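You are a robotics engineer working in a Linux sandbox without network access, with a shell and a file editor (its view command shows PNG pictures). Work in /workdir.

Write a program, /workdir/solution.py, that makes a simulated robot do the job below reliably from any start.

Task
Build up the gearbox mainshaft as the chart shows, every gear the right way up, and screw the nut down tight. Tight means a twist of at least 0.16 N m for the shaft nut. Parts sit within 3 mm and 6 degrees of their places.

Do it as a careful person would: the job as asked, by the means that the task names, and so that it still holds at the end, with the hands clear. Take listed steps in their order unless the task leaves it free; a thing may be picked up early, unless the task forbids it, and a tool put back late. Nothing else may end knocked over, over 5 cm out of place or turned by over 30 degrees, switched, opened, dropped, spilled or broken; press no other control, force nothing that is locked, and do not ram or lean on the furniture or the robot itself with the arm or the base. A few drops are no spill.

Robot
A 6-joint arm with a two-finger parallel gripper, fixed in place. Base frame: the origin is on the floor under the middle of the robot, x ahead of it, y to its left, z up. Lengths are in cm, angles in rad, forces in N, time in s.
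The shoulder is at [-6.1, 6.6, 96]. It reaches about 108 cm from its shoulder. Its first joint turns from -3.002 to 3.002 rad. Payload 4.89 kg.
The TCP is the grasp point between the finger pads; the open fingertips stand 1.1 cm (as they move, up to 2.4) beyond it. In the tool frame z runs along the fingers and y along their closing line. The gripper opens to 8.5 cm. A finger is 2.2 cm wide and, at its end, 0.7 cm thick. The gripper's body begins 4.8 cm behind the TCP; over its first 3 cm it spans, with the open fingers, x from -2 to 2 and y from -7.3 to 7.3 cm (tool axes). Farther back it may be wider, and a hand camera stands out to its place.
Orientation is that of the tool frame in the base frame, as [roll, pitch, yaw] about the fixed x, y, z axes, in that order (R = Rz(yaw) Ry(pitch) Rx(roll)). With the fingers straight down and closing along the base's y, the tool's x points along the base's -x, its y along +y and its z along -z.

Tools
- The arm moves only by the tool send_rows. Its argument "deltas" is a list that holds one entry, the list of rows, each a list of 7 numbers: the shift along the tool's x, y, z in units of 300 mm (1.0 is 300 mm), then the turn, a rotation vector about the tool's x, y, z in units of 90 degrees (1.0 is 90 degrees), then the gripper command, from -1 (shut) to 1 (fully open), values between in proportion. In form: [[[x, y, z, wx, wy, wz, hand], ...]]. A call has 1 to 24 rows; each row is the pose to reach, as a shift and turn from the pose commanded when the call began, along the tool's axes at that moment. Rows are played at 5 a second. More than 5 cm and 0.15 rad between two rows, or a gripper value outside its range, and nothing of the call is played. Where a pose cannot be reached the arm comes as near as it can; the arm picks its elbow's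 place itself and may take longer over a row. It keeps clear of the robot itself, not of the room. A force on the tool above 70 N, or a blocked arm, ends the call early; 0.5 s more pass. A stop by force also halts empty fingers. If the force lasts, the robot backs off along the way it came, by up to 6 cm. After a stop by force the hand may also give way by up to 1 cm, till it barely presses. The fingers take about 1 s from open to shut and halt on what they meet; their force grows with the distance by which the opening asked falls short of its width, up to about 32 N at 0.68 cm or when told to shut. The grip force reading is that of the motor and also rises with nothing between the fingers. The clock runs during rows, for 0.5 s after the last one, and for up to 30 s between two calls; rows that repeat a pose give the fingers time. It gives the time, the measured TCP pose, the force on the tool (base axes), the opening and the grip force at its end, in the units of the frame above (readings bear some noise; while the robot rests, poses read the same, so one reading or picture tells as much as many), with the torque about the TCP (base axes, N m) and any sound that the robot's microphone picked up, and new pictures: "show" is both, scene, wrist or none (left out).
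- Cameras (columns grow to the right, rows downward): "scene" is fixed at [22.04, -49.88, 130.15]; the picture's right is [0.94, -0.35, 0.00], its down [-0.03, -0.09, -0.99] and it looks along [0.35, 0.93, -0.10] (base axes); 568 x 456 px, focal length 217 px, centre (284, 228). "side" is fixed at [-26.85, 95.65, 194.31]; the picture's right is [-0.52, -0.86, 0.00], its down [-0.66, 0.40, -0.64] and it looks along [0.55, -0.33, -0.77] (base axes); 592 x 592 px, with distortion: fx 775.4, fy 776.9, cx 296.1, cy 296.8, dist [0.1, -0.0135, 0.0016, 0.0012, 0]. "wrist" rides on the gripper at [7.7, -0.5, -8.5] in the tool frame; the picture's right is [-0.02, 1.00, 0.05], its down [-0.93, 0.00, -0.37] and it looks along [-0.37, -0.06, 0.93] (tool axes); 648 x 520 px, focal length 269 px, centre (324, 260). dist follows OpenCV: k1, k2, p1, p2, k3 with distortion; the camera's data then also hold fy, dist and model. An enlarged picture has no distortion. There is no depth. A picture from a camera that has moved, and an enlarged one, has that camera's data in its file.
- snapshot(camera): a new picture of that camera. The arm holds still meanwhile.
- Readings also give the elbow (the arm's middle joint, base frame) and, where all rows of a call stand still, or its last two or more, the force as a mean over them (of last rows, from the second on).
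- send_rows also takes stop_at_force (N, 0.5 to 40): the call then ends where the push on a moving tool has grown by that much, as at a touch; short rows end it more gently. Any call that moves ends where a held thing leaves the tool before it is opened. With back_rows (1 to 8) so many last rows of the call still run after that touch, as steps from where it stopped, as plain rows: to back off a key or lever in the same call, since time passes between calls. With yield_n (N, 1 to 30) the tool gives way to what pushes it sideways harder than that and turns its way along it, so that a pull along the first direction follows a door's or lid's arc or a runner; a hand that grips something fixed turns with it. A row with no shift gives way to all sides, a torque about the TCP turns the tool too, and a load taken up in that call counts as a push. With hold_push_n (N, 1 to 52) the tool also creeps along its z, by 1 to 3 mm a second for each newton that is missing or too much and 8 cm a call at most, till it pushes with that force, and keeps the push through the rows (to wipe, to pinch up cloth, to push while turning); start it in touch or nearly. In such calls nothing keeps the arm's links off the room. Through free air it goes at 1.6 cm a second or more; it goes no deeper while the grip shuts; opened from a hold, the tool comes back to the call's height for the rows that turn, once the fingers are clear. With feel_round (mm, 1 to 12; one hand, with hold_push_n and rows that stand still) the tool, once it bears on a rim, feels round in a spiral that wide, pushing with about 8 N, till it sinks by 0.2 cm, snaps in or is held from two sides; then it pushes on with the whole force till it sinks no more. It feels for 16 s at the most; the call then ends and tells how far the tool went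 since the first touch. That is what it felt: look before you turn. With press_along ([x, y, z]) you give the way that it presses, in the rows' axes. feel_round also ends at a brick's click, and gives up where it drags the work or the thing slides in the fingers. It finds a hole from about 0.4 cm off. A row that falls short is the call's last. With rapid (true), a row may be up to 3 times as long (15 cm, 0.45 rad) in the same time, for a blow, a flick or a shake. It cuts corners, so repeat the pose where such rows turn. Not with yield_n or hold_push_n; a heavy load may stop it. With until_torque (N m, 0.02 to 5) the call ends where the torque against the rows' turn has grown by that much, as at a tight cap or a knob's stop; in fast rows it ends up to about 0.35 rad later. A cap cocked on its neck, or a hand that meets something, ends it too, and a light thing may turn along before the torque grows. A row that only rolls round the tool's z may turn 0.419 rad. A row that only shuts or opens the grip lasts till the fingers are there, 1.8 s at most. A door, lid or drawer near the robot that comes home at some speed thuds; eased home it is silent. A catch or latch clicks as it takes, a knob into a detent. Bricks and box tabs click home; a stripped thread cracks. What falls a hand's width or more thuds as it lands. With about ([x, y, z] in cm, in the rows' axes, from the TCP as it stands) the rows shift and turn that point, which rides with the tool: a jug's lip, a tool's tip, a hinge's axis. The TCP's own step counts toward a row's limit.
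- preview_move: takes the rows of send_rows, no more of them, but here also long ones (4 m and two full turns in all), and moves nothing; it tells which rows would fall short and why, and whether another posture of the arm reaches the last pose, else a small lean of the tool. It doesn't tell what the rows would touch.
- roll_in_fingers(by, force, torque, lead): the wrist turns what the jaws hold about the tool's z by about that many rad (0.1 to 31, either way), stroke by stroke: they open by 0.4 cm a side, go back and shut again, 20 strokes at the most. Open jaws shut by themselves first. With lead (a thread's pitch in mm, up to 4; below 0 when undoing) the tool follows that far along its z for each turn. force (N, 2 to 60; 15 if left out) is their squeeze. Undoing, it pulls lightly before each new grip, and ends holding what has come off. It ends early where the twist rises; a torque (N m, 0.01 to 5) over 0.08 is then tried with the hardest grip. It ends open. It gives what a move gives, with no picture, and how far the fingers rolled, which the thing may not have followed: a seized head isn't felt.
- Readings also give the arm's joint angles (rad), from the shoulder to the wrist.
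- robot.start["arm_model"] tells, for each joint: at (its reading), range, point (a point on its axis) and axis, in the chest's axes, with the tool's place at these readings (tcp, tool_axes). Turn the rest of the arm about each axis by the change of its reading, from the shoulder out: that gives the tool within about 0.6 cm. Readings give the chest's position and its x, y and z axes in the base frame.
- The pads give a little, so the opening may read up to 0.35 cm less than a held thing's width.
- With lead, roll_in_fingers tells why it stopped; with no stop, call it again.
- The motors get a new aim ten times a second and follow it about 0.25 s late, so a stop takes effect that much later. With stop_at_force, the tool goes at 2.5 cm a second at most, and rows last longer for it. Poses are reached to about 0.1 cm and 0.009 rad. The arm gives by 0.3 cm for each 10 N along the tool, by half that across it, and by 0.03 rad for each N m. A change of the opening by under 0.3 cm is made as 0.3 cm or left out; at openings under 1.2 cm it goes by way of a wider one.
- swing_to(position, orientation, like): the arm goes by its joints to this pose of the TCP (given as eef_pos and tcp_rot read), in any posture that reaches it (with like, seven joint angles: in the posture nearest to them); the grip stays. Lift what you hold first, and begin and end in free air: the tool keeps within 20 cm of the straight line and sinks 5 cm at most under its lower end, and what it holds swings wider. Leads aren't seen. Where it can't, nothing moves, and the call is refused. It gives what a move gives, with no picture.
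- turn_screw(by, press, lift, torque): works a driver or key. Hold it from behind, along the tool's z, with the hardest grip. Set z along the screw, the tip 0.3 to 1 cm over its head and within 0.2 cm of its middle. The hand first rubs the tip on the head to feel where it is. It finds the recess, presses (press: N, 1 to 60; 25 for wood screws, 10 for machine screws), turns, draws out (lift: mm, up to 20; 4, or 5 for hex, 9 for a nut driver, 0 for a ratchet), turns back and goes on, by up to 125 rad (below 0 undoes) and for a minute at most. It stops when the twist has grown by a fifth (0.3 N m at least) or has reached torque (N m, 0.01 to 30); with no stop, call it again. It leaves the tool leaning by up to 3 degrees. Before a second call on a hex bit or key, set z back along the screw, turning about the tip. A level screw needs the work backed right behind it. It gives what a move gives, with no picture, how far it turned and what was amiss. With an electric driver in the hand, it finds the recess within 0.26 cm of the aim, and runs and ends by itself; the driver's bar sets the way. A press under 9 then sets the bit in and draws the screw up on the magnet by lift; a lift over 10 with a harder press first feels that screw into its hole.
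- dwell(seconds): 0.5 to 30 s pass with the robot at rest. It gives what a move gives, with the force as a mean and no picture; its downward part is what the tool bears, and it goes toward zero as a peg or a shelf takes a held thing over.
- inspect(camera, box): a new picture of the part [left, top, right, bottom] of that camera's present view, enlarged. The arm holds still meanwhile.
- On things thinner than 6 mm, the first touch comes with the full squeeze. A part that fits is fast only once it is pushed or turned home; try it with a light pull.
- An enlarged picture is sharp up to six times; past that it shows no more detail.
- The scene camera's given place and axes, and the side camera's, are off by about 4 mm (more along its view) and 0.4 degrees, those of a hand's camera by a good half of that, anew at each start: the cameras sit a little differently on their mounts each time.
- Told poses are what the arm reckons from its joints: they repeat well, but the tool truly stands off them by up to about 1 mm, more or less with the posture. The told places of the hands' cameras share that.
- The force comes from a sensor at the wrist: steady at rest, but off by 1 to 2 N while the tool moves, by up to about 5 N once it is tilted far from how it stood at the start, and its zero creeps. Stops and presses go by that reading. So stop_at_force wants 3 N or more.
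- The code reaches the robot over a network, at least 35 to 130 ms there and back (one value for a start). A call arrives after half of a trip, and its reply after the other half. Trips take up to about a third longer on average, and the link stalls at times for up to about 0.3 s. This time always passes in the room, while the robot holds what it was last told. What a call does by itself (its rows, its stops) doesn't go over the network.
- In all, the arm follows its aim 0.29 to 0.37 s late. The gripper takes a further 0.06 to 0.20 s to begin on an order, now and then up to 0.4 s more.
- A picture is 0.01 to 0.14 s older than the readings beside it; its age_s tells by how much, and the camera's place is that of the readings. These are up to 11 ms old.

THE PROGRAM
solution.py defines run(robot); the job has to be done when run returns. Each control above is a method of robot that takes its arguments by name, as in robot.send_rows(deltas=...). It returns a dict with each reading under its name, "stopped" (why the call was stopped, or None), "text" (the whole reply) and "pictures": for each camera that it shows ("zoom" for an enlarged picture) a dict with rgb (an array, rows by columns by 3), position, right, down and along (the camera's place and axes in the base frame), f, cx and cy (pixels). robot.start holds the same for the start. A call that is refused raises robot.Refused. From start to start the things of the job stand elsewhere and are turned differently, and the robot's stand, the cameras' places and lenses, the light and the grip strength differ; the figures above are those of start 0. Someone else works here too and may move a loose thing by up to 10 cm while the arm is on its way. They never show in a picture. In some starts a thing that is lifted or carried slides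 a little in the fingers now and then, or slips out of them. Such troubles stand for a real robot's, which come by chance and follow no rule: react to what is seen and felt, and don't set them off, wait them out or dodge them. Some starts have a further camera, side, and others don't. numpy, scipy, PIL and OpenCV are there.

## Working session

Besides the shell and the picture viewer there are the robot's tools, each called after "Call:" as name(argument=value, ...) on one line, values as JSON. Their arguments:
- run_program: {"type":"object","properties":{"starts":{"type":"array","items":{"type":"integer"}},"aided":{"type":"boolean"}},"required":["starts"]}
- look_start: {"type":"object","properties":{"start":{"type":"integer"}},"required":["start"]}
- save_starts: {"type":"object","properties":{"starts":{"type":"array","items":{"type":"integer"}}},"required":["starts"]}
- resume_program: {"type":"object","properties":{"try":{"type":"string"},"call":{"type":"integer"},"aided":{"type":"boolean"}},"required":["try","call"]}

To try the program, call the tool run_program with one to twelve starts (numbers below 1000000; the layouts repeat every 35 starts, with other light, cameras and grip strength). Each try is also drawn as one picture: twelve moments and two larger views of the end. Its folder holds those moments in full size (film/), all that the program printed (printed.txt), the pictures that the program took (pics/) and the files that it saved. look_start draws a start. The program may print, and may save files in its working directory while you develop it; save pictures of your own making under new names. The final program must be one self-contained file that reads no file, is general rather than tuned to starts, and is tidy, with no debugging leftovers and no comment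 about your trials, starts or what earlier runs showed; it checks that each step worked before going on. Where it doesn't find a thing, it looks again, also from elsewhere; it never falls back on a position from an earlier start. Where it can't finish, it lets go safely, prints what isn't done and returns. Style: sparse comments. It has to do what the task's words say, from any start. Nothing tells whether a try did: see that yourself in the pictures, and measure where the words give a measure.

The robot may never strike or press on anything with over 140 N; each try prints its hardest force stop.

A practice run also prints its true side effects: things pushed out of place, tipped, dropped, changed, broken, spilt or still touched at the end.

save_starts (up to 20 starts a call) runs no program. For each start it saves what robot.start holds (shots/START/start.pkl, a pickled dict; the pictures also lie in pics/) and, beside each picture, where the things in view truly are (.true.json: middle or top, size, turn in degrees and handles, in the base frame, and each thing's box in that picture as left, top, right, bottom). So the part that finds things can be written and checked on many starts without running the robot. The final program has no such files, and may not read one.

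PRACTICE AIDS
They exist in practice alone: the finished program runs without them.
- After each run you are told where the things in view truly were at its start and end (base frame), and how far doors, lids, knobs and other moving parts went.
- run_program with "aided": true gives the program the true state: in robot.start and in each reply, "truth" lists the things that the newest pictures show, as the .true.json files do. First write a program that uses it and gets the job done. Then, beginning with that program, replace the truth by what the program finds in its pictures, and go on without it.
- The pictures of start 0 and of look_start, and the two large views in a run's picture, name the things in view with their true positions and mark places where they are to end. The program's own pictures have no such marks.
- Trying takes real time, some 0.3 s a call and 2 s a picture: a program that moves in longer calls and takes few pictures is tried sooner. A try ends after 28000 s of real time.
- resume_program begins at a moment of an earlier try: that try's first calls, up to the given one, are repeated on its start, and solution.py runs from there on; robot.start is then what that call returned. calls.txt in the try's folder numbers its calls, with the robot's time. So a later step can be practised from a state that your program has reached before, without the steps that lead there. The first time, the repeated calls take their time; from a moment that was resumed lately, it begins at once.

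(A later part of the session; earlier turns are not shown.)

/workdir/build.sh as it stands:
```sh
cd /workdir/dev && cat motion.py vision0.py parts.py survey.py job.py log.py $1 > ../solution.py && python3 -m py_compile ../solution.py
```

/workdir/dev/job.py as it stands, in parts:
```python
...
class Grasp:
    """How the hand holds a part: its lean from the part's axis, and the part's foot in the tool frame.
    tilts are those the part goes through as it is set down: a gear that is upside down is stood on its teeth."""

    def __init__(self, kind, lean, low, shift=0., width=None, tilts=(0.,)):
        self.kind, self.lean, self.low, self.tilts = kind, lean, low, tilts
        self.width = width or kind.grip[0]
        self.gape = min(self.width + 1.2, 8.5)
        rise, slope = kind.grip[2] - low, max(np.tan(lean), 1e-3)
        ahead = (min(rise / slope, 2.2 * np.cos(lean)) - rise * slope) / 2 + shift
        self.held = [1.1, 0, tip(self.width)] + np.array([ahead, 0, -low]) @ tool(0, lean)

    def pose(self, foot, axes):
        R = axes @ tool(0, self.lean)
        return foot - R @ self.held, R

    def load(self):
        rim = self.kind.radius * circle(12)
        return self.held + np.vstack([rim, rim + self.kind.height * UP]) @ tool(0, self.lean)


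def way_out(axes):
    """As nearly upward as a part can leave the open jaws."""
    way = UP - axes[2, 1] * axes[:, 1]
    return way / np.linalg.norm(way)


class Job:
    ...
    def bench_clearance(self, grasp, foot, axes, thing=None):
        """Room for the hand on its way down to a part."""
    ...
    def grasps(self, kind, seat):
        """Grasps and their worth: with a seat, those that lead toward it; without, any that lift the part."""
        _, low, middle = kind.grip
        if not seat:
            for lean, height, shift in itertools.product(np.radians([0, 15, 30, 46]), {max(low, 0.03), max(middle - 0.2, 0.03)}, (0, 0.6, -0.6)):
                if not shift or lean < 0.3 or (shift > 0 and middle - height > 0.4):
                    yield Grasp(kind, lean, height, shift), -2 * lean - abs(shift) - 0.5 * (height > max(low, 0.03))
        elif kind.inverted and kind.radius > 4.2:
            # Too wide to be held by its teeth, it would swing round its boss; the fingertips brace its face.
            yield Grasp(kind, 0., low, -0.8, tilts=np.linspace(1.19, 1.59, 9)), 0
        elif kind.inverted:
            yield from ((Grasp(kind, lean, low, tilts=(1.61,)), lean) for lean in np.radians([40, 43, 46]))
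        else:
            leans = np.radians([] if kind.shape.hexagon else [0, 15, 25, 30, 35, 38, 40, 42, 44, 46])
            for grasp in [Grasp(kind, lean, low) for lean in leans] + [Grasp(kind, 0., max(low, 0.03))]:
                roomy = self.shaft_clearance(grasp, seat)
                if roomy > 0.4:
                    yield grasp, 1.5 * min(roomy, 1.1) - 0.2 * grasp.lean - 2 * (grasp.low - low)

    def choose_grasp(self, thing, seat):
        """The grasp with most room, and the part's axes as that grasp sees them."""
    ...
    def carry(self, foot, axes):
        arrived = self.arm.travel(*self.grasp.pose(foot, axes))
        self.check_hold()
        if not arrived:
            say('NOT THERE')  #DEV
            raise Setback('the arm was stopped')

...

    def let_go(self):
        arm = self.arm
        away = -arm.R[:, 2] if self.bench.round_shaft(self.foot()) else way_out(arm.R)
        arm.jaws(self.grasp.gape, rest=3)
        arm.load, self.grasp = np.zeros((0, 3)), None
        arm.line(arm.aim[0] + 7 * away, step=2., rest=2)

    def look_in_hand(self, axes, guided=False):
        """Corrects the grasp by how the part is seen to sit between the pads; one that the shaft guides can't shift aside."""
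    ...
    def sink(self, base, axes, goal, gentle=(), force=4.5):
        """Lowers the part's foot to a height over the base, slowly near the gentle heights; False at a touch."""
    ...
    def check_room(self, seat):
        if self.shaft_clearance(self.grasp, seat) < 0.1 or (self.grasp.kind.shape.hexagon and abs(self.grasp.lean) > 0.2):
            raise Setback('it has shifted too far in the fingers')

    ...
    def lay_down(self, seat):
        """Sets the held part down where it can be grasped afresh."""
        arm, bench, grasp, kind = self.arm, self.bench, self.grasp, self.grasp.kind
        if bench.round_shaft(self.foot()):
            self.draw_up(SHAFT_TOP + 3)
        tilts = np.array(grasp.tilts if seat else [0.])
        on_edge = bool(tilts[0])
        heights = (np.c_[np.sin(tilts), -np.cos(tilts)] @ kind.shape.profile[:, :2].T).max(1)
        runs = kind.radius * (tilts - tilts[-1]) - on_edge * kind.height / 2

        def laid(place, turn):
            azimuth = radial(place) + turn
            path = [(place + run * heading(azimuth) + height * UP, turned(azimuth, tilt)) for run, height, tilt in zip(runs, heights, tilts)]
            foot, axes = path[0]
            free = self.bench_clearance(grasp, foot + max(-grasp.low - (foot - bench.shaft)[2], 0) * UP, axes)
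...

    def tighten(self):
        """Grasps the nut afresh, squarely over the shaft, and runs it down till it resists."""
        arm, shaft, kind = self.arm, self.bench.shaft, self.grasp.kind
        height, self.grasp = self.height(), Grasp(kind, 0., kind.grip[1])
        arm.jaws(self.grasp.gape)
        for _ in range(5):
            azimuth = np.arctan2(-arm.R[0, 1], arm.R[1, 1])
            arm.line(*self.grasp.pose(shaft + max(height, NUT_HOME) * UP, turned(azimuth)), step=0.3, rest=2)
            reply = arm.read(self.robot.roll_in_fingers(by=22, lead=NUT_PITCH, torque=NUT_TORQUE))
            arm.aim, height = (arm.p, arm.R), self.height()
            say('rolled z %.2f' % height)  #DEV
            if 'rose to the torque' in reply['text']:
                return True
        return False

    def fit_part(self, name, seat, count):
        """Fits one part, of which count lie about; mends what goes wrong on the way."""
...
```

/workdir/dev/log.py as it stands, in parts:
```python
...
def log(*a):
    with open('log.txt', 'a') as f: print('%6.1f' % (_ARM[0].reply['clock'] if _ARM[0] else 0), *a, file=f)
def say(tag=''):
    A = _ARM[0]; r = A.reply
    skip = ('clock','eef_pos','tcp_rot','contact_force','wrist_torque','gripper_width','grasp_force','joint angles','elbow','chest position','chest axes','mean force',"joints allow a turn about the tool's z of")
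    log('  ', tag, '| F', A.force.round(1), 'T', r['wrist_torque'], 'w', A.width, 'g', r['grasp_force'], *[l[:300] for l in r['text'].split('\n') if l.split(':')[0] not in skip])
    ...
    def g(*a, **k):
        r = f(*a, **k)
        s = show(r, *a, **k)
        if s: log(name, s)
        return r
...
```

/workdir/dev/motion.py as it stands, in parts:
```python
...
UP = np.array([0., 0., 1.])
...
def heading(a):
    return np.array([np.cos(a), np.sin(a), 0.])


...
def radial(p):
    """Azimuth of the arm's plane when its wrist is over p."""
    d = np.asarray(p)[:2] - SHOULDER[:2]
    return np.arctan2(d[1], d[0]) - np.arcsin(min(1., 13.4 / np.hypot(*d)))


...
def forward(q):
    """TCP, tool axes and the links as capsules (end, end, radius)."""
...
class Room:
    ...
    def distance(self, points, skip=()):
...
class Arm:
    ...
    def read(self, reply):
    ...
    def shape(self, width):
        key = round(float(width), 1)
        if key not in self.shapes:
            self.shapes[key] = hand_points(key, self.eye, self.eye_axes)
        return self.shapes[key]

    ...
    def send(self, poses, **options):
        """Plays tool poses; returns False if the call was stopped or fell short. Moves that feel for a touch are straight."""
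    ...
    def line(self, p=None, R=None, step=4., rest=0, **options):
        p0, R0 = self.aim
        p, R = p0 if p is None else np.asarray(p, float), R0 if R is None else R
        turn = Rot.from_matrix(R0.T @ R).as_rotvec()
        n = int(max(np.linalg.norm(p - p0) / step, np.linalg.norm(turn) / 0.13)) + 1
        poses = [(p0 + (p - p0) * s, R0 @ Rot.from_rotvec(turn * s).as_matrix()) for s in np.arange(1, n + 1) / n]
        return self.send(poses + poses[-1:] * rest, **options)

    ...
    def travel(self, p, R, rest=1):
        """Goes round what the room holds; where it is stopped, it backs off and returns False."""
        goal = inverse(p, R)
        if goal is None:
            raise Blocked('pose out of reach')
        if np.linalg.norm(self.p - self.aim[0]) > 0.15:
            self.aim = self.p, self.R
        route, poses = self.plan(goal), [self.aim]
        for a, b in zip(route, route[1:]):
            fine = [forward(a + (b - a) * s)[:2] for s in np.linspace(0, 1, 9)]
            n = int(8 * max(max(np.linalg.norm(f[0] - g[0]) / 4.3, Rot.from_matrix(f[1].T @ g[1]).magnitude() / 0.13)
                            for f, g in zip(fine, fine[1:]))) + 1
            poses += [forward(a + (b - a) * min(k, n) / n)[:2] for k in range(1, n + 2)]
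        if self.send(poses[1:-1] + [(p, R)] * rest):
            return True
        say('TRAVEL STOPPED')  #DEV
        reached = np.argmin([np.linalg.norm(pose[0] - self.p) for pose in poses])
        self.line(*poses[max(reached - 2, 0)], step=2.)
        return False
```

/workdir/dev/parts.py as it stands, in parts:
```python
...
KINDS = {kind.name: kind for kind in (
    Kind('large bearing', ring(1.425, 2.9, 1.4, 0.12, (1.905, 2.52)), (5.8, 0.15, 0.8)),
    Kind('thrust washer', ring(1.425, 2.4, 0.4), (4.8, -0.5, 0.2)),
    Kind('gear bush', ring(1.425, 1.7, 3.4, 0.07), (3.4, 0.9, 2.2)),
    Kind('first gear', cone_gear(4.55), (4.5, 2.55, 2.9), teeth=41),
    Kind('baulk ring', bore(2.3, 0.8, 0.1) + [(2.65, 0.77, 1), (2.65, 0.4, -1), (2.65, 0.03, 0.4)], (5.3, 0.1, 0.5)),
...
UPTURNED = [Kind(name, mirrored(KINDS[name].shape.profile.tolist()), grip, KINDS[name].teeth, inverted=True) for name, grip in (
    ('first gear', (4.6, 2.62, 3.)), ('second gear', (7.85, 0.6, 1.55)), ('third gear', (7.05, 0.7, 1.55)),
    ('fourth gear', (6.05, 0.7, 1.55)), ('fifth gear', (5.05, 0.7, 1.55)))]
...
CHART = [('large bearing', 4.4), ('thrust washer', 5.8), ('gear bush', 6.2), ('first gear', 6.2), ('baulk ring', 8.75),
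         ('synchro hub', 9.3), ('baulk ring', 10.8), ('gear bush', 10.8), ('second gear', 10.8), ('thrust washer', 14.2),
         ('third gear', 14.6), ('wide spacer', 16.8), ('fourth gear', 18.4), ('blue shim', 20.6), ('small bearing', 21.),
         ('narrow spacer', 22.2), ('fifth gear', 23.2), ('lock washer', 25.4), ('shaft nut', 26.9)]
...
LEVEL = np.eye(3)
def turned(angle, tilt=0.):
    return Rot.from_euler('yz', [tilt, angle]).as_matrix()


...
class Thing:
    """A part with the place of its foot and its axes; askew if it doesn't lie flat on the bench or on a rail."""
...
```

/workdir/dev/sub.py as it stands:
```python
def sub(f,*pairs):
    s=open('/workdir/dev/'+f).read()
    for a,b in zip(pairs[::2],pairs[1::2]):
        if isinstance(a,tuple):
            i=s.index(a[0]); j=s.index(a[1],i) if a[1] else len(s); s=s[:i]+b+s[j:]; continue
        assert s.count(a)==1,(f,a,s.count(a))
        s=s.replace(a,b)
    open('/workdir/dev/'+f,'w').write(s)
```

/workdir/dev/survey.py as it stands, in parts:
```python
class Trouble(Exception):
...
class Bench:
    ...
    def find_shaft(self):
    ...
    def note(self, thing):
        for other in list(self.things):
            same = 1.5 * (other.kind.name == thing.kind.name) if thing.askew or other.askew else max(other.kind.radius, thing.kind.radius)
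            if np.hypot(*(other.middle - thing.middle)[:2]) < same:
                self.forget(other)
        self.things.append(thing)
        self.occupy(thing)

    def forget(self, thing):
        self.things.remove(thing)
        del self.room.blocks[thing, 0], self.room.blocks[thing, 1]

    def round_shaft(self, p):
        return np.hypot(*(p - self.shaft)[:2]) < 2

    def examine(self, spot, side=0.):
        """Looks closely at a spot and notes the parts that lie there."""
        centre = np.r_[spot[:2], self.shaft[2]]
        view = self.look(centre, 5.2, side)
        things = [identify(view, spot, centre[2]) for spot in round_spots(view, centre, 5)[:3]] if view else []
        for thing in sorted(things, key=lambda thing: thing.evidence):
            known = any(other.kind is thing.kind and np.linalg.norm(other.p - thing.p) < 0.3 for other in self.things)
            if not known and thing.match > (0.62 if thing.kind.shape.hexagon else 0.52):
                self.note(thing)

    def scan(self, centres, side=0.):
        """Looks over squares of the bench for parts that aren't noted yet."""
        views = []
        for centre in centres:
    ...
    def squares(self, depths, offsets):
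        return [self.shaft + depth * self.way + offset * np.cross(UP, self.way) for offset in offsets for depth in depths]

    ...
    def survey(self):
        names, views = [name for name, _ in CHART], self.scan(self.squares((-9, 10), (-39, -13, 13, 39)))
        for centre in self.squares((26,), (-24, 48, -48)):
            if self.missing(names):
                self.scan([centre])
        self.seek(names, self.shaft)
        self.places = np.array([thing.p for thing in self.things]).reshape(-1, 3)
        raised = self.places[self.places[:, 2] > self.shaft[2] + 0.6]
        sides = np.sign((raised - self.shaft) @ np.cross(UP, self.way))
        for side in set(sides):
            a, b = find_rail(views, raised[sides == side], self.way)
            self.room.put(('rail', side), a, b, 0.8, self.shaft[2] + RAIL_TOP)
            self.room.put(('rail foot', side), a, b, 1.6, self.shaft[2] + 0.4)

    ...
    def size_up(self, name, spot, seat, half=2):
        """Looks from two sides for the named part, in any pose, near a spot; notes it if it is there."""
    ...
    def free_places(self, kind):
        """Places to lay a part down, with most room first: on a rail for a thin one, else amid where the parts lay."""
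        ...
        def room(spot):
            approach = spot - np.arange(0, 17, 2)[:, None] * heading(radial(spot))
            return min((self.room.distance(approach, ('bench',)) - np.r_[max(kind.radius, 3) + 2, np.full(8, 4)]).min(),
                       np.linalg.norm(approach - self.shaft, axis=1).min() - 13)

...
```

```bash
cd /workdir && cat > /tmp/e.py <<'E'
exec(open('dev/sub.py').read())
sub('motion.py',
("            fine = [forward(a + (b - a) * s)","        if self.send(poses[1:-1]"),'''            for n in itertools.count(2):
                leg = [forward(q)[:2] for q in np.linspace(a, b, n)]
                if all(np.linalg.norm(f[0] - g[0]) < 4.3 and np.trace(f[1].T @ g[1]) > 1 + 2 * np.cos(0.13) for f, g in zip(leg, leg[1:])):
                    break
            poses += leg[1:] + leg[-1:]
''')
sub('survey.py',
"""            if not known and thing.match > (0.62 if thing.kind.shape.hexagon else 0.52):
                self.note(thing)
""","""            if not known and thing.match > (0.62 if thing.kind.shape.hexagon else 0.52):
                if side or thing.match > 0.66:
                    self.note(thing)
                else:
                    self.examine(thing.p, 0.4)
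""",
'''"""Looks closely at a spot and notes the parts that lie there."""''','''"""Looks closely at a spot and notes the parts that lie there; a doubtful one gets a look from another side."""''',
"""        for centre in self.squares((26,)""","""        surplus = Counter(thing.kind.name for thing in self.things) - Counter(names)
        for thing in [thing for thing in self.things if thing.kind.name in surplus]:
            self.forget(thing)
            self.examine(thing.p, -0.4)
        for centre in self.squares((26,)""")
sub('parts.py',"(4.5, 2.55, 2.9)","(4.5, 2.58, 2.9)")
sub('job.py',
"a gear that is upside down is stood on its teeth.","a gear that is upside down is tipped over its teeth.",
"np.linspace(1.19, 1.59, 9)","np.linspace(1.19, 1.9, 15)",
"tilts=(1.61,)","tilts=(1.64 + 1 / kind.radius,)",
"""        away = -arm.R[:, 2] if self.bench.round_shaft(self.foot()) else way_out(arm.R)
""","""        away = -arm.R[:, 2] if backward or self.bench.round_shaft(self.foot()) else way_out(arm.R)
""","def let_go(self):","def let_go(self, backward=False):",
("        on_edge = bool(tilts[0])","    def tighten"),'''        tipping = bool(tilts[0])
        heights = (np.c_[np.sin(tilts), -np.cos(tilts)] @ kind.shape.profile[:, :2].T).max(1)
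        runs = tipping * kind.radius * (tilts - 3)

        def laid(place, turn):
            azimuth = radial(place) + turn
            path = [(place + run * heading(azimuth) + height * UP, turned(azimuth, tilt)) for run, height, tilt in zip(runs, heights, tilts)]
            foot, axes = path[0]
            free = self.bench_clearance(grasp, foot + max(-grasp.low - (foot - bench.shaft)[2], 0) * UP, axes)
            if tipping and free > 0:
                p, R = grasp.pose(foot, axes)
                rocked = foot + (runs[-1] - runs[0]) * heading(azimuth)
                free = min(free, bench.room.distance(p + grasp.load() @ R.T, ('bench',)).min(),
                           *(self.bench_clearance(grasp, rocked - back * R[:, 2], axes) for back in (0, 7)))
            return min(free, 1.5) - 0.05 * abs(abs(turn) - tipping * np.pi / 2), path

        for place in bench.free_places(kind):
            free, path = max((laid(place, turn) for turn in np.radians(np.arange(-175, 176, 7))), key=lambda option: option[0])
            if free > 0.1 and (not seat or self.choose_grasp(Thing(KINDS[kind.name], place, LEVEL if tipping else path[0][1]), seat)):
                break
        else:
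            raise Trouble('there is no free place to lay it down')
        log('  lay down at', place, tipping, 'free %.2f' % free)  #DEV
        foot, axes = path[0]
        self.carry(foot + 6.5 * UP, axes)
        arm.line(rest=2)
        self.look_in_hand(axes)
        self.sink(foot, axes, -0.7, (0, -0.3), 6 if tipping else 4.5)
        if len(path) > 1:
            # Pressed onto the bench, the rim stays put and the gear swings up between the pads.
            arm.line(arm.aim[0] - 0.5 * UP, step=0.15, rest=2)
            pivots = np.array([foot + kind.grip[2] * axes[:, 2] for foot, axes in path + path[-1:]])
            arm.send([(arm.aim[0] + shift, arm.aim[1]) for shift in pivots - pivots[0]], stop_at_force=25)
            say('rocked')  #DEV
            arm.line(arm.aim[0] + 0.3 * UP, rest=1)
        self.let_go(tipping)
        return place

''')
E
python3 /tmp/e.py; cat > dev/exp9.py <<'E'

class Done(Exception): pass
def _thread(self, seat):
    self.check_room(seat); name = self.grasp.kind.name
    self.bench.size_up(name, self.lay_down(seat), seat); raise Done
_lay = Job.lay_down
def lay_down(self, seat):
    self.lays += 1
    if self.lays > 4: _lay(self, None); raise Done('too many')
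    return _lay(self, seat)
def run(robot):
    job = Job(robot); job.bench.find_shaft(); job.bench.survey()
    Job.thread = _thread; Job.lay_down = lay_down
    for k in range(5):
        for rep in range(2):
            name = UPTURNED[k].name; job.lays = 0
            KINDS[name], UPTURNED[k] = UPTURNED[k], KINDS[name]; KINDS[name].inverted = False; UPTURNED[k].inverted = True
            try: job.fit_part(name, dict(CHART)[name] + rep / 100, 1)
            except Done as e: log('DONE', e)
            except Exception as e: log(_tb.format_exc()); print('CRASH', repr(e)); return
_print = print
def print(*a, **k):
    if k: return _print(*a, **k)
    if 'trying again' not in a[0]: _print(*[str(x)[:90] for x in a])
E
sh build.sh exp9.py
```

```text
(no output)
```

Call:
run_program(starts=[79,80,67,76], aided=true)

```text
start 79: the program crashed; ended at 1893 s after 1128 calls; force stops 0; side effects: none; picture: runs/025_start79/film.png
truly, at the start (base frame, cm): large bearing middle [58.9, -10.4, 74.7], turned 83.0 degrees; thrust washer middle [38.0, 12.5, 75.4], turned -40.0 degrees; gear bush middle [98.4, -8.2, 75.7], turned -4.0 degrees; first gear middle [77.9, -17.4, 75.7], turned -179.0 degrees; baulk ring middle [66.8, 16.2, 74.4], turned 156.0 degrees; synchro hub middle [84.6, -5.5, 74.9], turned -21.0 degrees; baulk ring middle [86.3, -26.4, 74.4], turned 174.0 degrees; gear bush middle [53.0, -2.8, 75.7], turned -112.0 degrees; second gear middle [65.2, 5.5, 75.7], turned -83.0 degrees; thrust washer middle [42.8, 18.3, 75.4], turned -39.0 degrees; third gear middle [48.1, 10.2, 75.1], turned -25.0 degrees; wide spacer middle [88.4, -32.1, 74.8], turned 168.0 degrees; fourth gear middle [89.6, -18.8, 75.1], turned 154.0 degrees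; blue shim middle [47.4, 24.3, 75.4], turned -40.0 degrees; small bearing middle [104.2, -24.3, 74.6], turned 146.0 degrees; narrow spacer middle [57.6, 19.7, 74.5], turned 13.0 degrees
truly, at the end (base frame, cm): large bearing middle [58.9, -10.4, 74.7], turned 83.0 degrees; thrust washer middle [38.0, 12.5, 75.4], turned -40.0 degrees; gear bush middle [98.4, -8.2, 75.7], turned -4.0 degrees; first gear middle [77.9, -17.4, 75.7], turned -179.0 degrees; baulk ring middle [66.8, 16.2, 74.4], turned 156.0 degrees; synchro hub middle [84.6, -5.5, 74.9], turned -21.0 degrees; baulk ring middle [86.3, -26.4, 74.4], turned 174.0 degrees; gear bush middle [53.0, -2.8, 75.7], turned -112.0 degrees; second gear middle [65.2, 5.5, 75.7], turned -83.0 degrees; thrust washer middle [42.8, 18.3, 75.4], turned -39.0 degrees; third gear middle [48.1, 10.2, 75.1], turned -25.0 degrees; wide spacer middle [88.4, -32.1, 74.8], turned 168.0 degrees; fourth gear middle [89.6, -18.8, 75.1], turned 154.0 degrees; blue shim middle [47.4, 24.3, 75.4], turned -40.0 degrees; small bearing middle [104.2, -24.3, 74.6], turned 146.0 degrees; narrow spacer middle [57.6, 19.7, 74.5], turned 13.0 degrees
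Traceback (most recent call last):
  File "solution.py", line 1601, in run
    job = Job(robot); job.bench.find_shaft(); job.bench.survey()
                                              ~~~~~~~~~~~~~~~~^^
  File "solution.py", line 1574, in g
    r = f(*a, **k)
  File "solution.py", line 965, in survey
    self.seek(names, self.shaft)
    ~~~~~~~~~^^^^^^^^^^^^^^^^^^^
  File "solution.py", line 1053, in seek
    self.rummage(view, centre, name, seat, tried)
    ~~~~~~~~~~~~^^^^^^^^^^^^^^^^^^^^^^^^^^^^^^^^^
  File "solution.py", line 1013, in rummage
    if self.size_up(name, spot, seat):
       ~~~~~~~~~~~~^^^^^^^^^^^^^^^^^^
  File "solution.py", line 991, in size_up
    views = [first, first and self.look(spot, half + 3.5, -0.7, first)]
                              ~~~~~~~~~^^^^^^^^^^^^^^^^^^^^^^^^^^^^^^^
  File "solution.py", line 820, in look
    if not any(self.sees(p, R, centre, radius, 1.3) and self.visit(p, R) for _, p, R in sorted(poses, key=lambda pose: pose[0])):
           ~~~^^^^^^^^^^^^^^^^^^^^^^^^^^^^^^^^^^^^^^^^^^^^^^^^^^^^^^^^^^^^^^^^^^^^^^^^^^^^^^^^^^^^^^^^^^^^^^^^^^^^^^^^^^^^^^^^^^
  File "solution.py", line 820, in <genexpr>
    if not any(self.sees(p, R, centre, radius, 1.3) and self.visit(p, R) for _, p, R in sorted(poses, key=lambda pose: pose[0])):
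                                                        ~~~~~~~~~~^^^^^^
  File "solution.py", line 830, in visit
    return self.arm.travel(p, R, rest=2)
           ~~~~~~~~~~~~~~~^^^^^^^^^^^^^^
  File "solution.py", line 253, in travel
    if self.send(poses[1:-1] + [(p, R)] * rest):
       ~~~~~~~~~^^^^^^^^^^^^^^^^^^^^^^^^^^^^^^^
  File "solution.py", line 184, in send
    reply = self.read(self.robot.send_rows(deltas=[np.array(rows).tolist()], **options))
                      ~~~~~~~~~~~~~~~~~~~~^^^^^^^^^^^^^^^^^^^^^^^^^^^^^^^^^^^^^^^^^^^^^
Refused: row 5 steps farther than a row can; nothing moved

start 80: the program ran to its end; ended at 444 s after 215 calls; force stops 0; side effects: ms second is still touched; picture: runs/025_start80/film.png
truly, at the start (base frame, cm): large bearing middle [55.5, 55.5, 74.6], turned 63.0 degrees; thrust washer middle [12.9, 80.9, 75.3], turned -58.0 degrees; gear bush middle [13.4, 94.4, 75.6], turned 120.0 degrees; first gear middle [63.2, 46.4, 75.5], turned 147.0 degrees; baulk ring middle [69.6, 37.0, 74.3], turned -62.0 degrees; synchro hub middle [22.8, 56.2, 74.8], turned 134.0 degrees; baulk ring middle [35.0, 35.5, 74.3], turned 35.0 degrees; gear bush middle [47.7, 61.4, 75.6], turned 105.0 degrees; second gear middle [52.1, 33.0, 75.5], turned -152.0 degrees; thrust washer middle [18.6, 84.7, 75.3], turned -58.0 degrees; third gear middle [22.8, 73.9, 75.0], turned -59.0 degrees; wide spacer middle [29.3, 52.0, 74.7], turned 155.0 degrees; fourth gear middle [30.6, 63.1, 75.0], turned -86.0 degrees; blue shim middle [23.3, 86.9, 75.3], turned -61.0 degrees; small bearing middle [37.3, 80.8, 74.5], turned 173.0 degrees; narrow spacer middle [40.2, 68.7, 74.4], turned 153.0 degrees
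truly, at the end (base frame, cm): large bearing middle [55.5, 55.5, 74.6], turned 63.0 degrees; thrust washer middle [12.9, 80.9, 75.3], turned -58.0 degrees; gear bush middle [13.4, 94.4, 75.6], turned 120.0 degrees; first gear middle [19.2, 65.2, 75.5], turned -175.0 degrees; baulk ring middle [69.6, 37.0, 74.3], turned -62.0 degrees; synchro hub middle [22.8, 56.2, 74.8], turned 134.0 degrees; baulk ring middle [35.0, 35.5, 74.3], turned 35.0 degrees; gear bush middle [47.7, 61.4, 75.6], turned 105.0 degrees; second gear middle [52.0, 33.0, 82.0], turned -152.0 degrees; thrust washer middle [18.6, 84.7, 75.3], turned -58.0 degrees; third gear middle [22.8, 73.9, 75.0], turned -59.0 degrees; wide spacer middle [29.3, 52.0, 74.7], turned 155.0 degrees; fourth gear middle [30.6, 63.1, 75.0], turned -86.0 degrees; blue shim middle [23.3, 86.9, 75.3], turned -61.0 degrees; small bearing middle [37.3, 80.8, 74.5], turned 173.0 degrees; narrow spacer middle [40.2, 68.7, 74.4], turned 153.0 degrees
CRASH Trouble('there is no free place to lay it down')

start 67: the program ran to its end; ended at 600 s after 295 calls; force stops 0; side effects: ms fourth is still touched; picture: runs/025_start67/film.png
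truly, at the start (base frame, cm): large bearing middle [65.2, -36.7, 73.8], turned 62.0 degrees; thrust washer middle [81.9, -19.3, 74.5], turned -143.0 degrees; gear bush middle [36.0, -57.9, 74.8], turned 132.0 degrees; first gear middle [37.8, -46.9, 74.8], turned 122.0 degrees; baulk ring middle [19.9, -65.1, 73.5], turned 140.0 degrees; synchro hub middle [69.0, -52.0, 74.0], turned -116.0 degrees; baulk ring middle [90.9, -40.2, 73.5], turned 99.0 degrees; gear bush middle [56.1, -31.5, 74.8], turned -45.0 degrees; second gear middle [93.5, -22.5, 74.8], turned -147.0 degrees; thrust washer middle [85.9, -24.5, 74.5], turned -144.0 degrees; third gear middle [47.7, -52.8, 74.2], turned -121.0 degrees; wide spacer middle [53.1, -61.6, 73.9], turned 97.0 degrees; fourth gear middle [63.2, -27.7, 74.2], turned -143.0 degrees; blue shim middle [90.3, -30.5, 74.5], turned -144.0 degrees; small bearing middle [48.2, -36.4, 73.7], turned -138.0 degrees; narrow spacer middle [75.4, -28.1, 73.6], turned 97.0 degrees
truly, at the end (base frame, cm): large bearing middle [65.2, -36.7, 73.8], turned 62.0 degrees; thrust washer middle [81.9, -19.3, 74.5], turned -143.0 degrees; gear bush middle [36.0, -57.9, 74.8], turned 132.0 degrees; first gear middle [38.2, -48.4, 74.8], turned 98.0 degrees; baulk ring middle [19.9, -65.1, 73.5], turned 140.0 degrees; synchro hub middle [69.0, -52.0, 74.0], turned -116.0 degrees; baulk ring middle [90.9, -40.2, 73.5], turned 99.0 degrees; gear bush middle [56.1, -31.5, 74.8], turned -45.0 degrees; second gear middle [80.2, -34.4, 74.8], turned 152.0 degrees; thrust washer middle [85.9, -24.5, 74.5], turned -144.0 degrees; third gear middle [48.1, -56.3, 74.2], turned 105.0 degrees; wide spacer middle [53.1, -61.6, 73.9], turned 97.0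 degrees; fourth gear middle [63.0, -27.7, 80.6], turned -143.0 degrees; blue shim middle [90.3, -30.5, 74.5], turned -144.0 degrees; small bearing middle [48.2, -36.4, 73.7], turned -138.0 degrees; narrow spacer middle [75.4, -28.1, 73.6], turned 97.0 degrees
CRASH Trouble('there is no free place to lay it down')

start 76: the program ran to its end; ended at 499 s after 263 calls; force stops 0; side effects: ms third is still touched; picture: runs/025_start76/film.png
truly, at the start (base frame, cm): large bearing middle [55.1, 36.3, 75.0], turned -79.0 degrees; thrust washer middle [49.8, 65.1, 75.7], turned -81.0 degrees; gear bush middle [55.5, 79.2, 76.0], turned -14.0 degrees; first gear middle [68.4, 45.6, 76.0], turned -28.0 degrees; baulk ring middle [69.9, 20.4, 74.7], turned -99.0 degrees; synchro hub middle [79.5, 31.3, 75.2], turned 91.0 degrees; baulk ring middle [55.9, 58.8, 74.7], turned -158.0 degrees; gear bush middle [75.3, 6.5, 76.0], turned 128.0 degrees; second gear middle [81.7, 3.4, 76.0], turned -23.0 degrees; thrust washer middle [57.9, 66.9, 75.7], turned -87.0 degrees; third gear middle [57.7, 8.2, 75.4], turned -78.0 degrees; wide spacer middle [63.4, -0.7, 75.1], turned 28.0 degrees; fourth gear middle [50.8, 74.3, 75.4], turned 2.0 degrees; blue shim middle [65.1, 67.5, 75.7], turned -81.0 degrees; small bearing middle [68.9, 55.7, 74.9], turned -64.0 degrees; narrow spacer middle [61.9, -11.9, 74.8], turned 87.0 degrees
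truly, at the end (base frame, cm): large bearing middle [55.1, 36.3, 75.0], turned -79.0 degrees; thrust washer middle [49.8, 65.1, 75.7], turned -81.0 degrees; gear bush middle [55.5, 79.2, 76.0], turned -14.0 degrees; first gear middle [52.3, 48.7, 76.0], turned -92.0 degrees; baulk ring middle [69.9, 20.4, 74.7], turned -99.0 degrees; synchro hub middle [79.5, 31.3, 75.2], turned 91.0 degrees; baulk ring middle [55.9, 58.8, 74.7], turned -158.0 degrees; gear bush middle [75.3, 6.5, 76.0], turned 128.0 degrees; second gear middle [80.3, 12.6, 76.0], turned 45.0 degrees; thrust washer middle [57.9, 66.9, 75.7], turned -87.0 degrees; third gear middle [57.7, 8.3, 82.0], turned -77.0 degrees; wide spacer middle [63.4, -0.7, 75.1], turned 28.0 degrees; fourth gear middle [50.8, 74.3, 75.4], turned 2.0 degrees; blue shim middle [65.1, 67.5, 75.7], turned -81.0 degrees; small bearing middle [68.9, 55.7, 74.9], turned -64.0 degrees; narrow spacer middle [61.9, -11.9, 74.8], turned 87.0 degrees
CRASH Trouble('there is no free place to lay it down')
```

```bash
cd /workdir; for s in 80 67 76; do echo == $s; grep -E "lay down|size_up|DONE|SETBACK" runs/025_start$s/log.txt | cut -c1-125; done
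```

```text
== 80
 127.7   lay down at [19.17 65.02 73.8 ] True free 1.03
 135.4 SETBACK the arm was stopped
 135.4   lay down at [19.17 65.02 73.8 ] True free 1.03
 139.3 SETBACK the arm was stopped
 139.3   lay down at [19.17 65.02 73.8 ] True free 1.03
 142.8 SETBACK the arm was stopped
 142.8   lay down at [19.17 65.02 73.8 ] True free 1.03
 146.3 SETBACK the arm was stopped
 146.3   lay down at [19.17 65.02 73.8 ] False free 1.50
 162.9 DONE too many
 170.7 size_up [ 41.17  55.02 100.8 ] first gear [ 42.24  55.64 103.71] tilt 70 m 0.05 e -0.72
 180.8 size_up [41.17 55.02 95.3 ] first gear [ 38.21  53.68 101.38] tilt 70 m 0.11 e -0.47
 190.9 size_up [41.17 55.02 88.  ] first gear [36.71 55.86 92.05] tilt 94 m 0.14 e -0.57
 201.0 size_up [41.17 55.02 83.41] first gear^ [39.9  54.38 89.02] tilt 89 m 0.14 e -0.63
 211.1 size_up [41.17 55.02 80.01] first gear^ [38.94 54.89 83.03] tilt 92 m 0.17 e -0.50
 228.8 size_up [41.31 47.84 73.8 ] first gear^ [39.37 47.8  79.96] tilt 89 m 0.13 e -0.64
 240.2 size_up [40.78 62.68 73.8 ] first gear [40.92 59.44 80.43] tilt 86 m 0.07 e -0.81
 250.9 size_up [41.15 57.44 73.8 ] first gear^ [40.98 56.33 80.72] tilt 87 m 0.21 e -0.24
 269.1 size_up [40.95 59.98 73.8 ] first gear [39.59 59.14 80.7 ] tilt 84 m 0.16 e -0.60
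 297.9 size_up [33.95 48.86 73.8 ] first gear^ [34.01 46.38 77.19] tilt 68 m 0.20 e -0.50
 308.2 size_up [31.95 52.09 73.8 ] first gear^ [31.55 50.11 79.24] tilt 73 m 0.03 e -1.00
 325.3 size_up [47.66 52.71 73.8 ] first gear^ [44.42 51.7  80.71] tilt 76 m 0.05 e -0.59
 335.2 size_up [44.57 57.46 73.8 ] first gear [41.33 59.24 81.52] tilt 86 m 0.08 e -0.85
 345.2 size_up [46.49 50.74 73.8 ] first gear [48.46 47.92 80.39] tilt 99 m 0.11 e -0.66
 363.4 size_up [42.09 45.73 73.8 ] first gear^ [41.51 44.35 81.68] tilt 102 m 0.05 e -0.68
 373.5 size_up [43.78 46.75 73.8 ] first gear [42.57 44.99 81.37] tilt 102 m 0.10 e -0.69
 383.7 size_up [45.84 48.   73.8 ] first gear [47.75 47.12 80.25] tilt 97 m 0.12 e -0.62
 398.3 size_up [19.12 64.91 73.8 ] first gear [19.15 64.87 73.78] tilt 1 m 0.82 e 2.53
 410.5   lay down at [19.17 65.02 73.8 ] False free 1.50
 430.2 size_up [19.17 65.02 73.8 ] first gear [19.17 64.98 73.77] tilt 1 m 0.88 e 2.86
 430.2 DONE 
== 67
 126.2   lay down at [ 38.16 -48.43  73.08] True free 1.03
 160.6 size_up [ 38.16 -48.43  73.08] first gear [ 36.01 -49.84  73.08] tilt 1 m 0.80 e 2.36
 174.5   lay down at [ 38.16 -48.43  73.08] False free 1.50
 194.9 size_up [ 38.16 -48.43  73.08] first gear [ 38.23 -48.35  73.08] tilt 0 m 0.75 e 2.11
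 194.9 DONE 
 207.6   lay down at [ 38.16 -48.43  73.08] True free 0.91
 242.0 size_up [ 38.16 -48.43  73.08] first gear [ 37.63 -48.42  73.21] tilt 1 m 0.56 e 1.14
 255.3   lay down at [ 38.16 -48.43  73.08] False free 1.50
 275.8 size_up [ 38.16 -48.43  73.08] first gear [ 38.19 -48.38  73.05] tilt 0 m 0.81 e 2.49
 275.8 DONE 
 292.0   lay down at [ 80.16 -34.43  73.08] True free 0.68
 317.9 size_up [ 80.16 -34.43  73.08] second gear [ 81.22 -32.15  73.07] tilt 0 m 0.82 e 2.51
 332.0   lay down at [ 80.16 -34.43  73.08] False free 1.16
 353.4 size_up [ 80.16 -34.43  73.08] second gear [ 80.12 -34.45  73.05] tilt 0 m 0.86 e 2.77
 353.4 DONE 
 365.9   lay down at [ 80.16 -34.43  73.08] True free 0.55
 391.9 size_up [ 80.16 -34.43  73.08] second gear [ 81.41 -33.31  73.05] tilt 1 m 0.80 e 2.34
 405.6   lay down at [ 80.16 -34.43  73.08] False free 1.16
 426.3 size_up [ 80.16 -34.43  73.08] second gear^ [ 81.09 -34.1   73.96] tilt 28 m 0.18 e -0.93
 426.3 DONE 
 444.4   lay down at [ 48.16 -56.43  73.08] True free 0.30
 474.1 size_up [ 48.16 -56.43  73.08] third gear [ 46.92 -56.73  73.05] tilt 1 m 0.83 e 1.81
 486.8   lay down at [ 48.16 -56.43  73.08] False free 1.39
 508.8 size_up [ 48.16 -56.43  73.08] third gear [ 47.97 -56.22  73.14] tilt 5 m 0.79 e 1.67
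 508.8 DONE 
 522.8   lay down at [ 48.16 -56.43  73.08] True free 0.37
 550.4 size_up [ 48.16 -56.43  73.08] third gear [ 47.16 -56.99  73.1 ] tilt 1 m 0.79 e 2.32
 563.5   lay down at [ 48.16 -56.43  73.08] False free 1.07
 586.0 size_up [ 48.16 -56.43  73.08] third gear [ 48.13 -56.22  73.1 ] tilt 2 m 0.79 e 2.31
 586.0 DONE 
== 76
 117.7   lay down at [52.3  48.7  74.27] False free 1.50
 138.6 size_up [52.3  48.7  74.27] first gear^ [52.29 48.72 74.31] tilt 0 m 0.86 e 2.75
 150.4   lay down at [52.3  48.7  74.27] True free 1.04
 182.5 size_up [52.3  48.7  74.27] first gear [52.78 46.92 75.04] tilt 17 m 0.13 e -1.16
 197.3 size_up [52.79 46.01 74.27] first gear [52.77 45.99 74.33] tilt 0 m 0.88 e 2.78
 208.1 SETBACK it is not in the fingers
 224.7 size_up [61.35 45.36 74.27] first gear [61.35 45.39 74.29] tilt 0 m 0.89 e 2.80
 236.7   lay down at [52.3  48.7  74.27] False free 1.50
 257.8 size_up [52.3  48.7  74.27] first gear [52.24 48.65 74.32] tilt 0 m 0.89 e 2.81
 257.8 DONE 
 269.9   lay down at [52.3  48.7  74.27] True free 0.92
 302.4 size_up [52.3  48.7  74.27] first gear [53.61 50.24 74.23] tilt 0 m 0.84 e 2.66
 315.5   lay down at [52.3  48.7  74.27] False free 1.50
 335.5 size_up [52.3  48.7  74.27] first gear [52.29 48.67 74.26] tilt 0 m 0.87 e 2.82
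 335.5 DONE 
 350.9   lay down at [80.3  12.7  74.27] True free 0.68
 377.8 size_up [80.3  12.7  74.27] second gear [80.01 13.51 74.29] tilt 0 m 0.84 e 2.67
 391.6   lay down at [80.3  12.7  74.27] False free 1.36
 411.7 size_up [80.3  12.7  74.27] second gear [80.29 12.66 74.27] tilt 0 m 0.84 e 2.63
 411.7 DONE 
 424.9   lay down at [80.3  12.7  74.27] True free 0.55
 452.6 size_up [80.3  12.7  74.27] second gear [80.92 11.11 74.37] tilt 0 m 0.64 e 1.52
 466.2   lay down at [80.3  12.7  74.27] False free 1.36
 486.4 size_up [80.3  12.7  74.27] second gear [80.2  12.6  74.36] tilt 0 m 0.72 e 1.92
 486.4 DONE 
```

```bash
cd /workdir && head -34 runs/025_start79/log.txt | cut -c1-110; grep -v size_up runs/025_start79/log.txt | sed -n '35,60p' | grep -v "^ *File\|^    " | cut -c1-150; tail -4 runs/025_start79/calls.txt
```

```text
  37.6 fit_shaft 0.62
  37.6 find_chart [77.72 14.51 73.96] rel [16.46  7.1 ] angle 0
  37.6 measure_shaft True [72.432, -2.618, 73.962] [0.6494, 0.7604, 0.0] [-0.04442, -0.29156, 0.26252, -0.0032
  54.4 note third gear [ 89.61 -18.82  73.96] tilt 0 m 0.55 e 1.08
  57.0 note small bearing [104.27 -24.33  73.97] tilt 0 m 0.76 e 2.17
  59.6 note shaft nut [ 87.83 -36.7   73.97] tilt 0 m 0.78 e 1.02
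  59.6 note wide spacer [ 88.46 -32.06  73.96] tilt 0 m 0.80 e 1.55
  59.6 note baulk ring [ 86.41 -26.41  73.95] tilt 0 m 0.83 e 1.42
  59.6 note lock washer [ 97.25 -26.75  75.16] tilt 0 m 0.76 e 1.24
  66.9 note gear bush [98.42 -8.16 73.96] tilt 0 m 0.80 e 1.61
  71.9 note first gear [ 77.95 -17.33  73.96] tilt 0 m 0.78 e 2.32
  71.9 note synchro hub [84.66 -5.41 73.98] tilt 0 m 0.75 e 2.06
  76.9 note fifth gear [76.03  7.   73.96] tilt 0 m 0.80 e 2.38
  80.0 note third gear [48.12 10.19 73.96] tilt 0 m 0.88 e 2.80
  80.0 note second gear [65.27  5.47 73.96] tilt 0 m 0.80 e 2.35
  80.0 note gear bush [53.11 -2.8  73.96] tilt 0 m 0.76 e 1.46
  80.0 note baulk ring [66.92 16.22 73.96] tilt 0 m 0.82 e 1.38
  80.0 note large bearing [ 59.02 -10.41  73.96] tilt 0 m 0.72 e 1.97
  80.0 note narrow spacer [57.62 19.75 73.96] tilt 0 m 0.72 e 1.19
  89.0 note thrust washer [38.02 12.5  75.15] tilt 1 m 0.82 e 1.43
  89.0 note thrust washer [42.88 18.3  75.17] tilt 1 m 0.82 e 1.43
  89.0 note blue shim [47.44 24.36 75.16] tilt 0 m 0.82 e 1.43
 103.1 note third gear [ 89.63 -18.83  73.97] tilt 0 m 0.59 e 1.28
 107.4 note third gear [48.09 10.21 73.97] tilt 0 m 0.84 e 2.58
 140.6 size_up [76.34 13.18 73.96] fourth gear^ [76.31 11.05 76.87] tilt 67 m 0.10 e -0.96
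 149.9 size_up [75.54  6.08 73.96] fourth gear [75.88  4.65 77.63] tilt 87 m 0.06 e -0.51
 159.1 size_up [80.54  7.47 73.96] fourth gear^ [77.33  8.69 78.94] tilt 76 m 0.05 e -0.54
 175.7 size_up [78.35  9.35 73.96] fourth gear^ [77.73 11.52 79.56] tilt 87 m 0.13 e -0.63
 185.1 size_up [73.94 13.28 73.96] fourth gear [74.86 14.52 78.68] tilt 86 m 0.17 e -0.29
 193.6 size_up [ 70.67 -11.13  73.96] fourth gear [ 70.11 -10.53  79.06] tilt 97 m 0.12 e -0.38
 212.2 size_up [ 68.43 -28.58  73.96] fourth gear [ 69.15 -28.37  76.92] tilt 101 m 0.11 e -0.40
 221.8 size_up [64.2  -4.07 73.96] fourth gear [65.13 -6.25 79.21] tilt 98 m 0.09 e -0.43
 230.6 size_up [ 65.56 -25.22  73.96] fourth gear^ [ 66.66 -23.38  76.42] tilt 79 m 0.20 e -0.55
 250.6 size_up [77.87 14.08 73.96] fourth gear^ [76.94 12.61 80.43] tilt 91 m 0.19 e -0.45
 634.6    TRAVEL STOPPED | F [-0.1 -0.3  0.9] T [0.01, -0.03, 0.01] w 8.5 g 0.0 out of reach, approached as far as the arm can: row 1 (row 1: the arm 
 636.4    TRAVEL STOPPED | F [-0.2 -0.6  0.1] T [0.07, -0.05, 0.0] w 8.5 g 0.1 out of reach, approached as far as the arm can: row 1 (row 1: the arm w
 638.2    TRAVEL STOPPED | F [-0.2 -1.1  0.6] T [0.15, -0.04, 0.01] w 8.5 g 0.0 out of reach, approached as far as the arm can: row 1 (row 1: the arm 
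 640.2    TRAVEL STOPPED | F [ 0.4 -0.2  0.1] T [0.02, 0.04, -0.01] w 8.5 g 0.1 out of reach, approached as far as the arm can: row 2 (row 2: the arm 
 642.2    TRAVEL STOPPED | F [ 0.4 -0.4  0.3] T [0.03, 0.03, 0.02] w 8.5 g 0.0 out of reach, approached as far as the arm can: row 1 (row 1: the arm w
 644.2    TRAVEL STOPPED | F [-0.4  0.  -0.6] T [-0.02, -0.08, -0.02] w 8.5 g 0.0 out of reach, approached as far as the arm can: row 2 (row 2: the ar
 646.0    TRAVEL STOPPED | F [-0.4 -0.4  0.6] T [0.04, -0.06, -0.01] w 8.5 g 0.0 out of reach, approached as far as the arm can: row 1 (row 1: the arm
 647.8    TRAVEL STOPPED | F [-0.4 -0.5  0.5] T [0.07, -0.07, -0.01] w 8.5 g 0.1 out of reach, approached as far as the arm can: row 1 (row 1: the arm
 649.8    TRAVEL STOPPED | F [-0.7 -0.5  0.9] T [0.05, -0.11, 0.0] w 8.5 g 0.1 out of reach, approached as far as the arm can: row 2 (row 2: the arm w
 651.8    TRAVEL STOPPED | F [-0.5 -0.6  0.3] T [0.07, -0.09, 0.01] w 8.5 g 0.0 out of reach, approached as far as the arm can: row 2 (row 2: the arm 
 653.8    TRAVEL STOPPED | F [-0.5 -0.4  0.7] T [0.03, -0.1, -0.01] w 8.5 g 0.1 out of reach, approached as far as the arm can: row 2 (row 2: the arm 
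 655.6    TRAVEL STOPPED | F [ 0.3 -0.7  0.8] T [0.1, 0.02, 0.02] w 8.5 g 0.1 out of reach, approached as far as the arm can: row 1 (row 1: the arm wo
 658.0    TRAVEL STOPPED | F [-0.1 -1.2 -0.1] T [0.15, -0.05, 0.0] w 8.5 g 0.0 out of reach, approached as far as the arm can: row 4 (row 4: the arm w
 660.0    TRAVEL STOPPED | F [-0.5  0.2  0.6] T [-0.03, -0.08, -0.02] w 8.5 g 0.1 out of reach, approached as far as the arm can: row 1 (row 1: the ar
 661.9    TRAVEL STOPPED | F [-0.8  0.5  1.1] T [-0.09, -0.13, 0.0] w 8.5 g 0.1 out of reach, approached as far as the arm can: row 1 (row 1: the arm 
 663.7    TRAVEL STOPPED | F [ 0.  -0.4  1.2] T [0.04, -0.01, -0.01] w 8.5 g 0.1 out of reach, approached as far as the arm can: row 1 (row 1: the arm
 665.5    TRAVEL STOPPED | F [-0.1 -0.1  0. ] T [0.01, -0.04, -0.01] w 8.5 g 0.1 out of reach, approached as far as the arm can: row 1 (row 1: the arm
 667.3    TRAVEL STOPPED | F [ 0.1 -0.1 -0.3] T [-0.01, -0.03, -0.01] w 8.5 g 0.0 out of reach, approached as far as the arm can: row 1 (row 1: the ar
 669.1    TRAVEL STOPPED | F [ 0.  -0.3  0.2] T [0.04, -0.03, 0.02] w 8.5 g 0.0 out of reach, approached as far as the arm can: row 1 (row 1: the arm 
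 679.1    TRAVEL STOPPED | F [ 0.2 -1.4  0.1] T [0.18, 0.0, 0.01] w 8.5 g 0.0 out of reach, approached as far as the arm can: row 5 (row 5: the arm wo
 681.9    TRAVEL STOPPED | F [-0.7 -0.7  0.1] T [0.09, -0.12, -0.02] w 8.5 g 0.1 out of reach, approached as far as the arm can: row 5 (row 5: the arm
 684.1    TRAVEL STOPPED | F [-1.2 -0.1  0.1] T [0.0, -0.18, -0.01] w 8.5 g 0.0 out of reach, approached as far as the arm can: row 2 (row 2: the arm 
 686.1    TRAVEL STOPPED | F [ 0.  -0.2  0. ] T [0.02, -0.03, 0.0] w 8.5 g 0.1 out of reach, approached as far as the arm can: row 2 (row 2: the arm w
 688.1    TRAVEL STOPPED | F [ 0.2 -1.2  0.1] T [0.15, 0.01, 0.0] w 8.5 g 0.0 out of reach, approached as far as the arm can: row 1 (row 1: the arm wo
 689.9    TRAVEL STOPPED | F [ 0.  -0.5  0.5] T [0.05, -0.02, 0.01] w 8.5 g 0.1 out of reach, approached as far as the arm can: row 1 (row 1: the arm 
 691.6    TRAVEL STOPPED | F [-0.2 -0.6  0. ] T [0.06, -0.04, 0.0] w 8.5 g 0.1 out of reach, approached as far as the arm can: row 1 (row 1: the arm w
1124 1890.2 s send_rows
1125 1891.1 s send_rows
1126 1892.3 s send_rows
1127 1893.3 s send_rows
```

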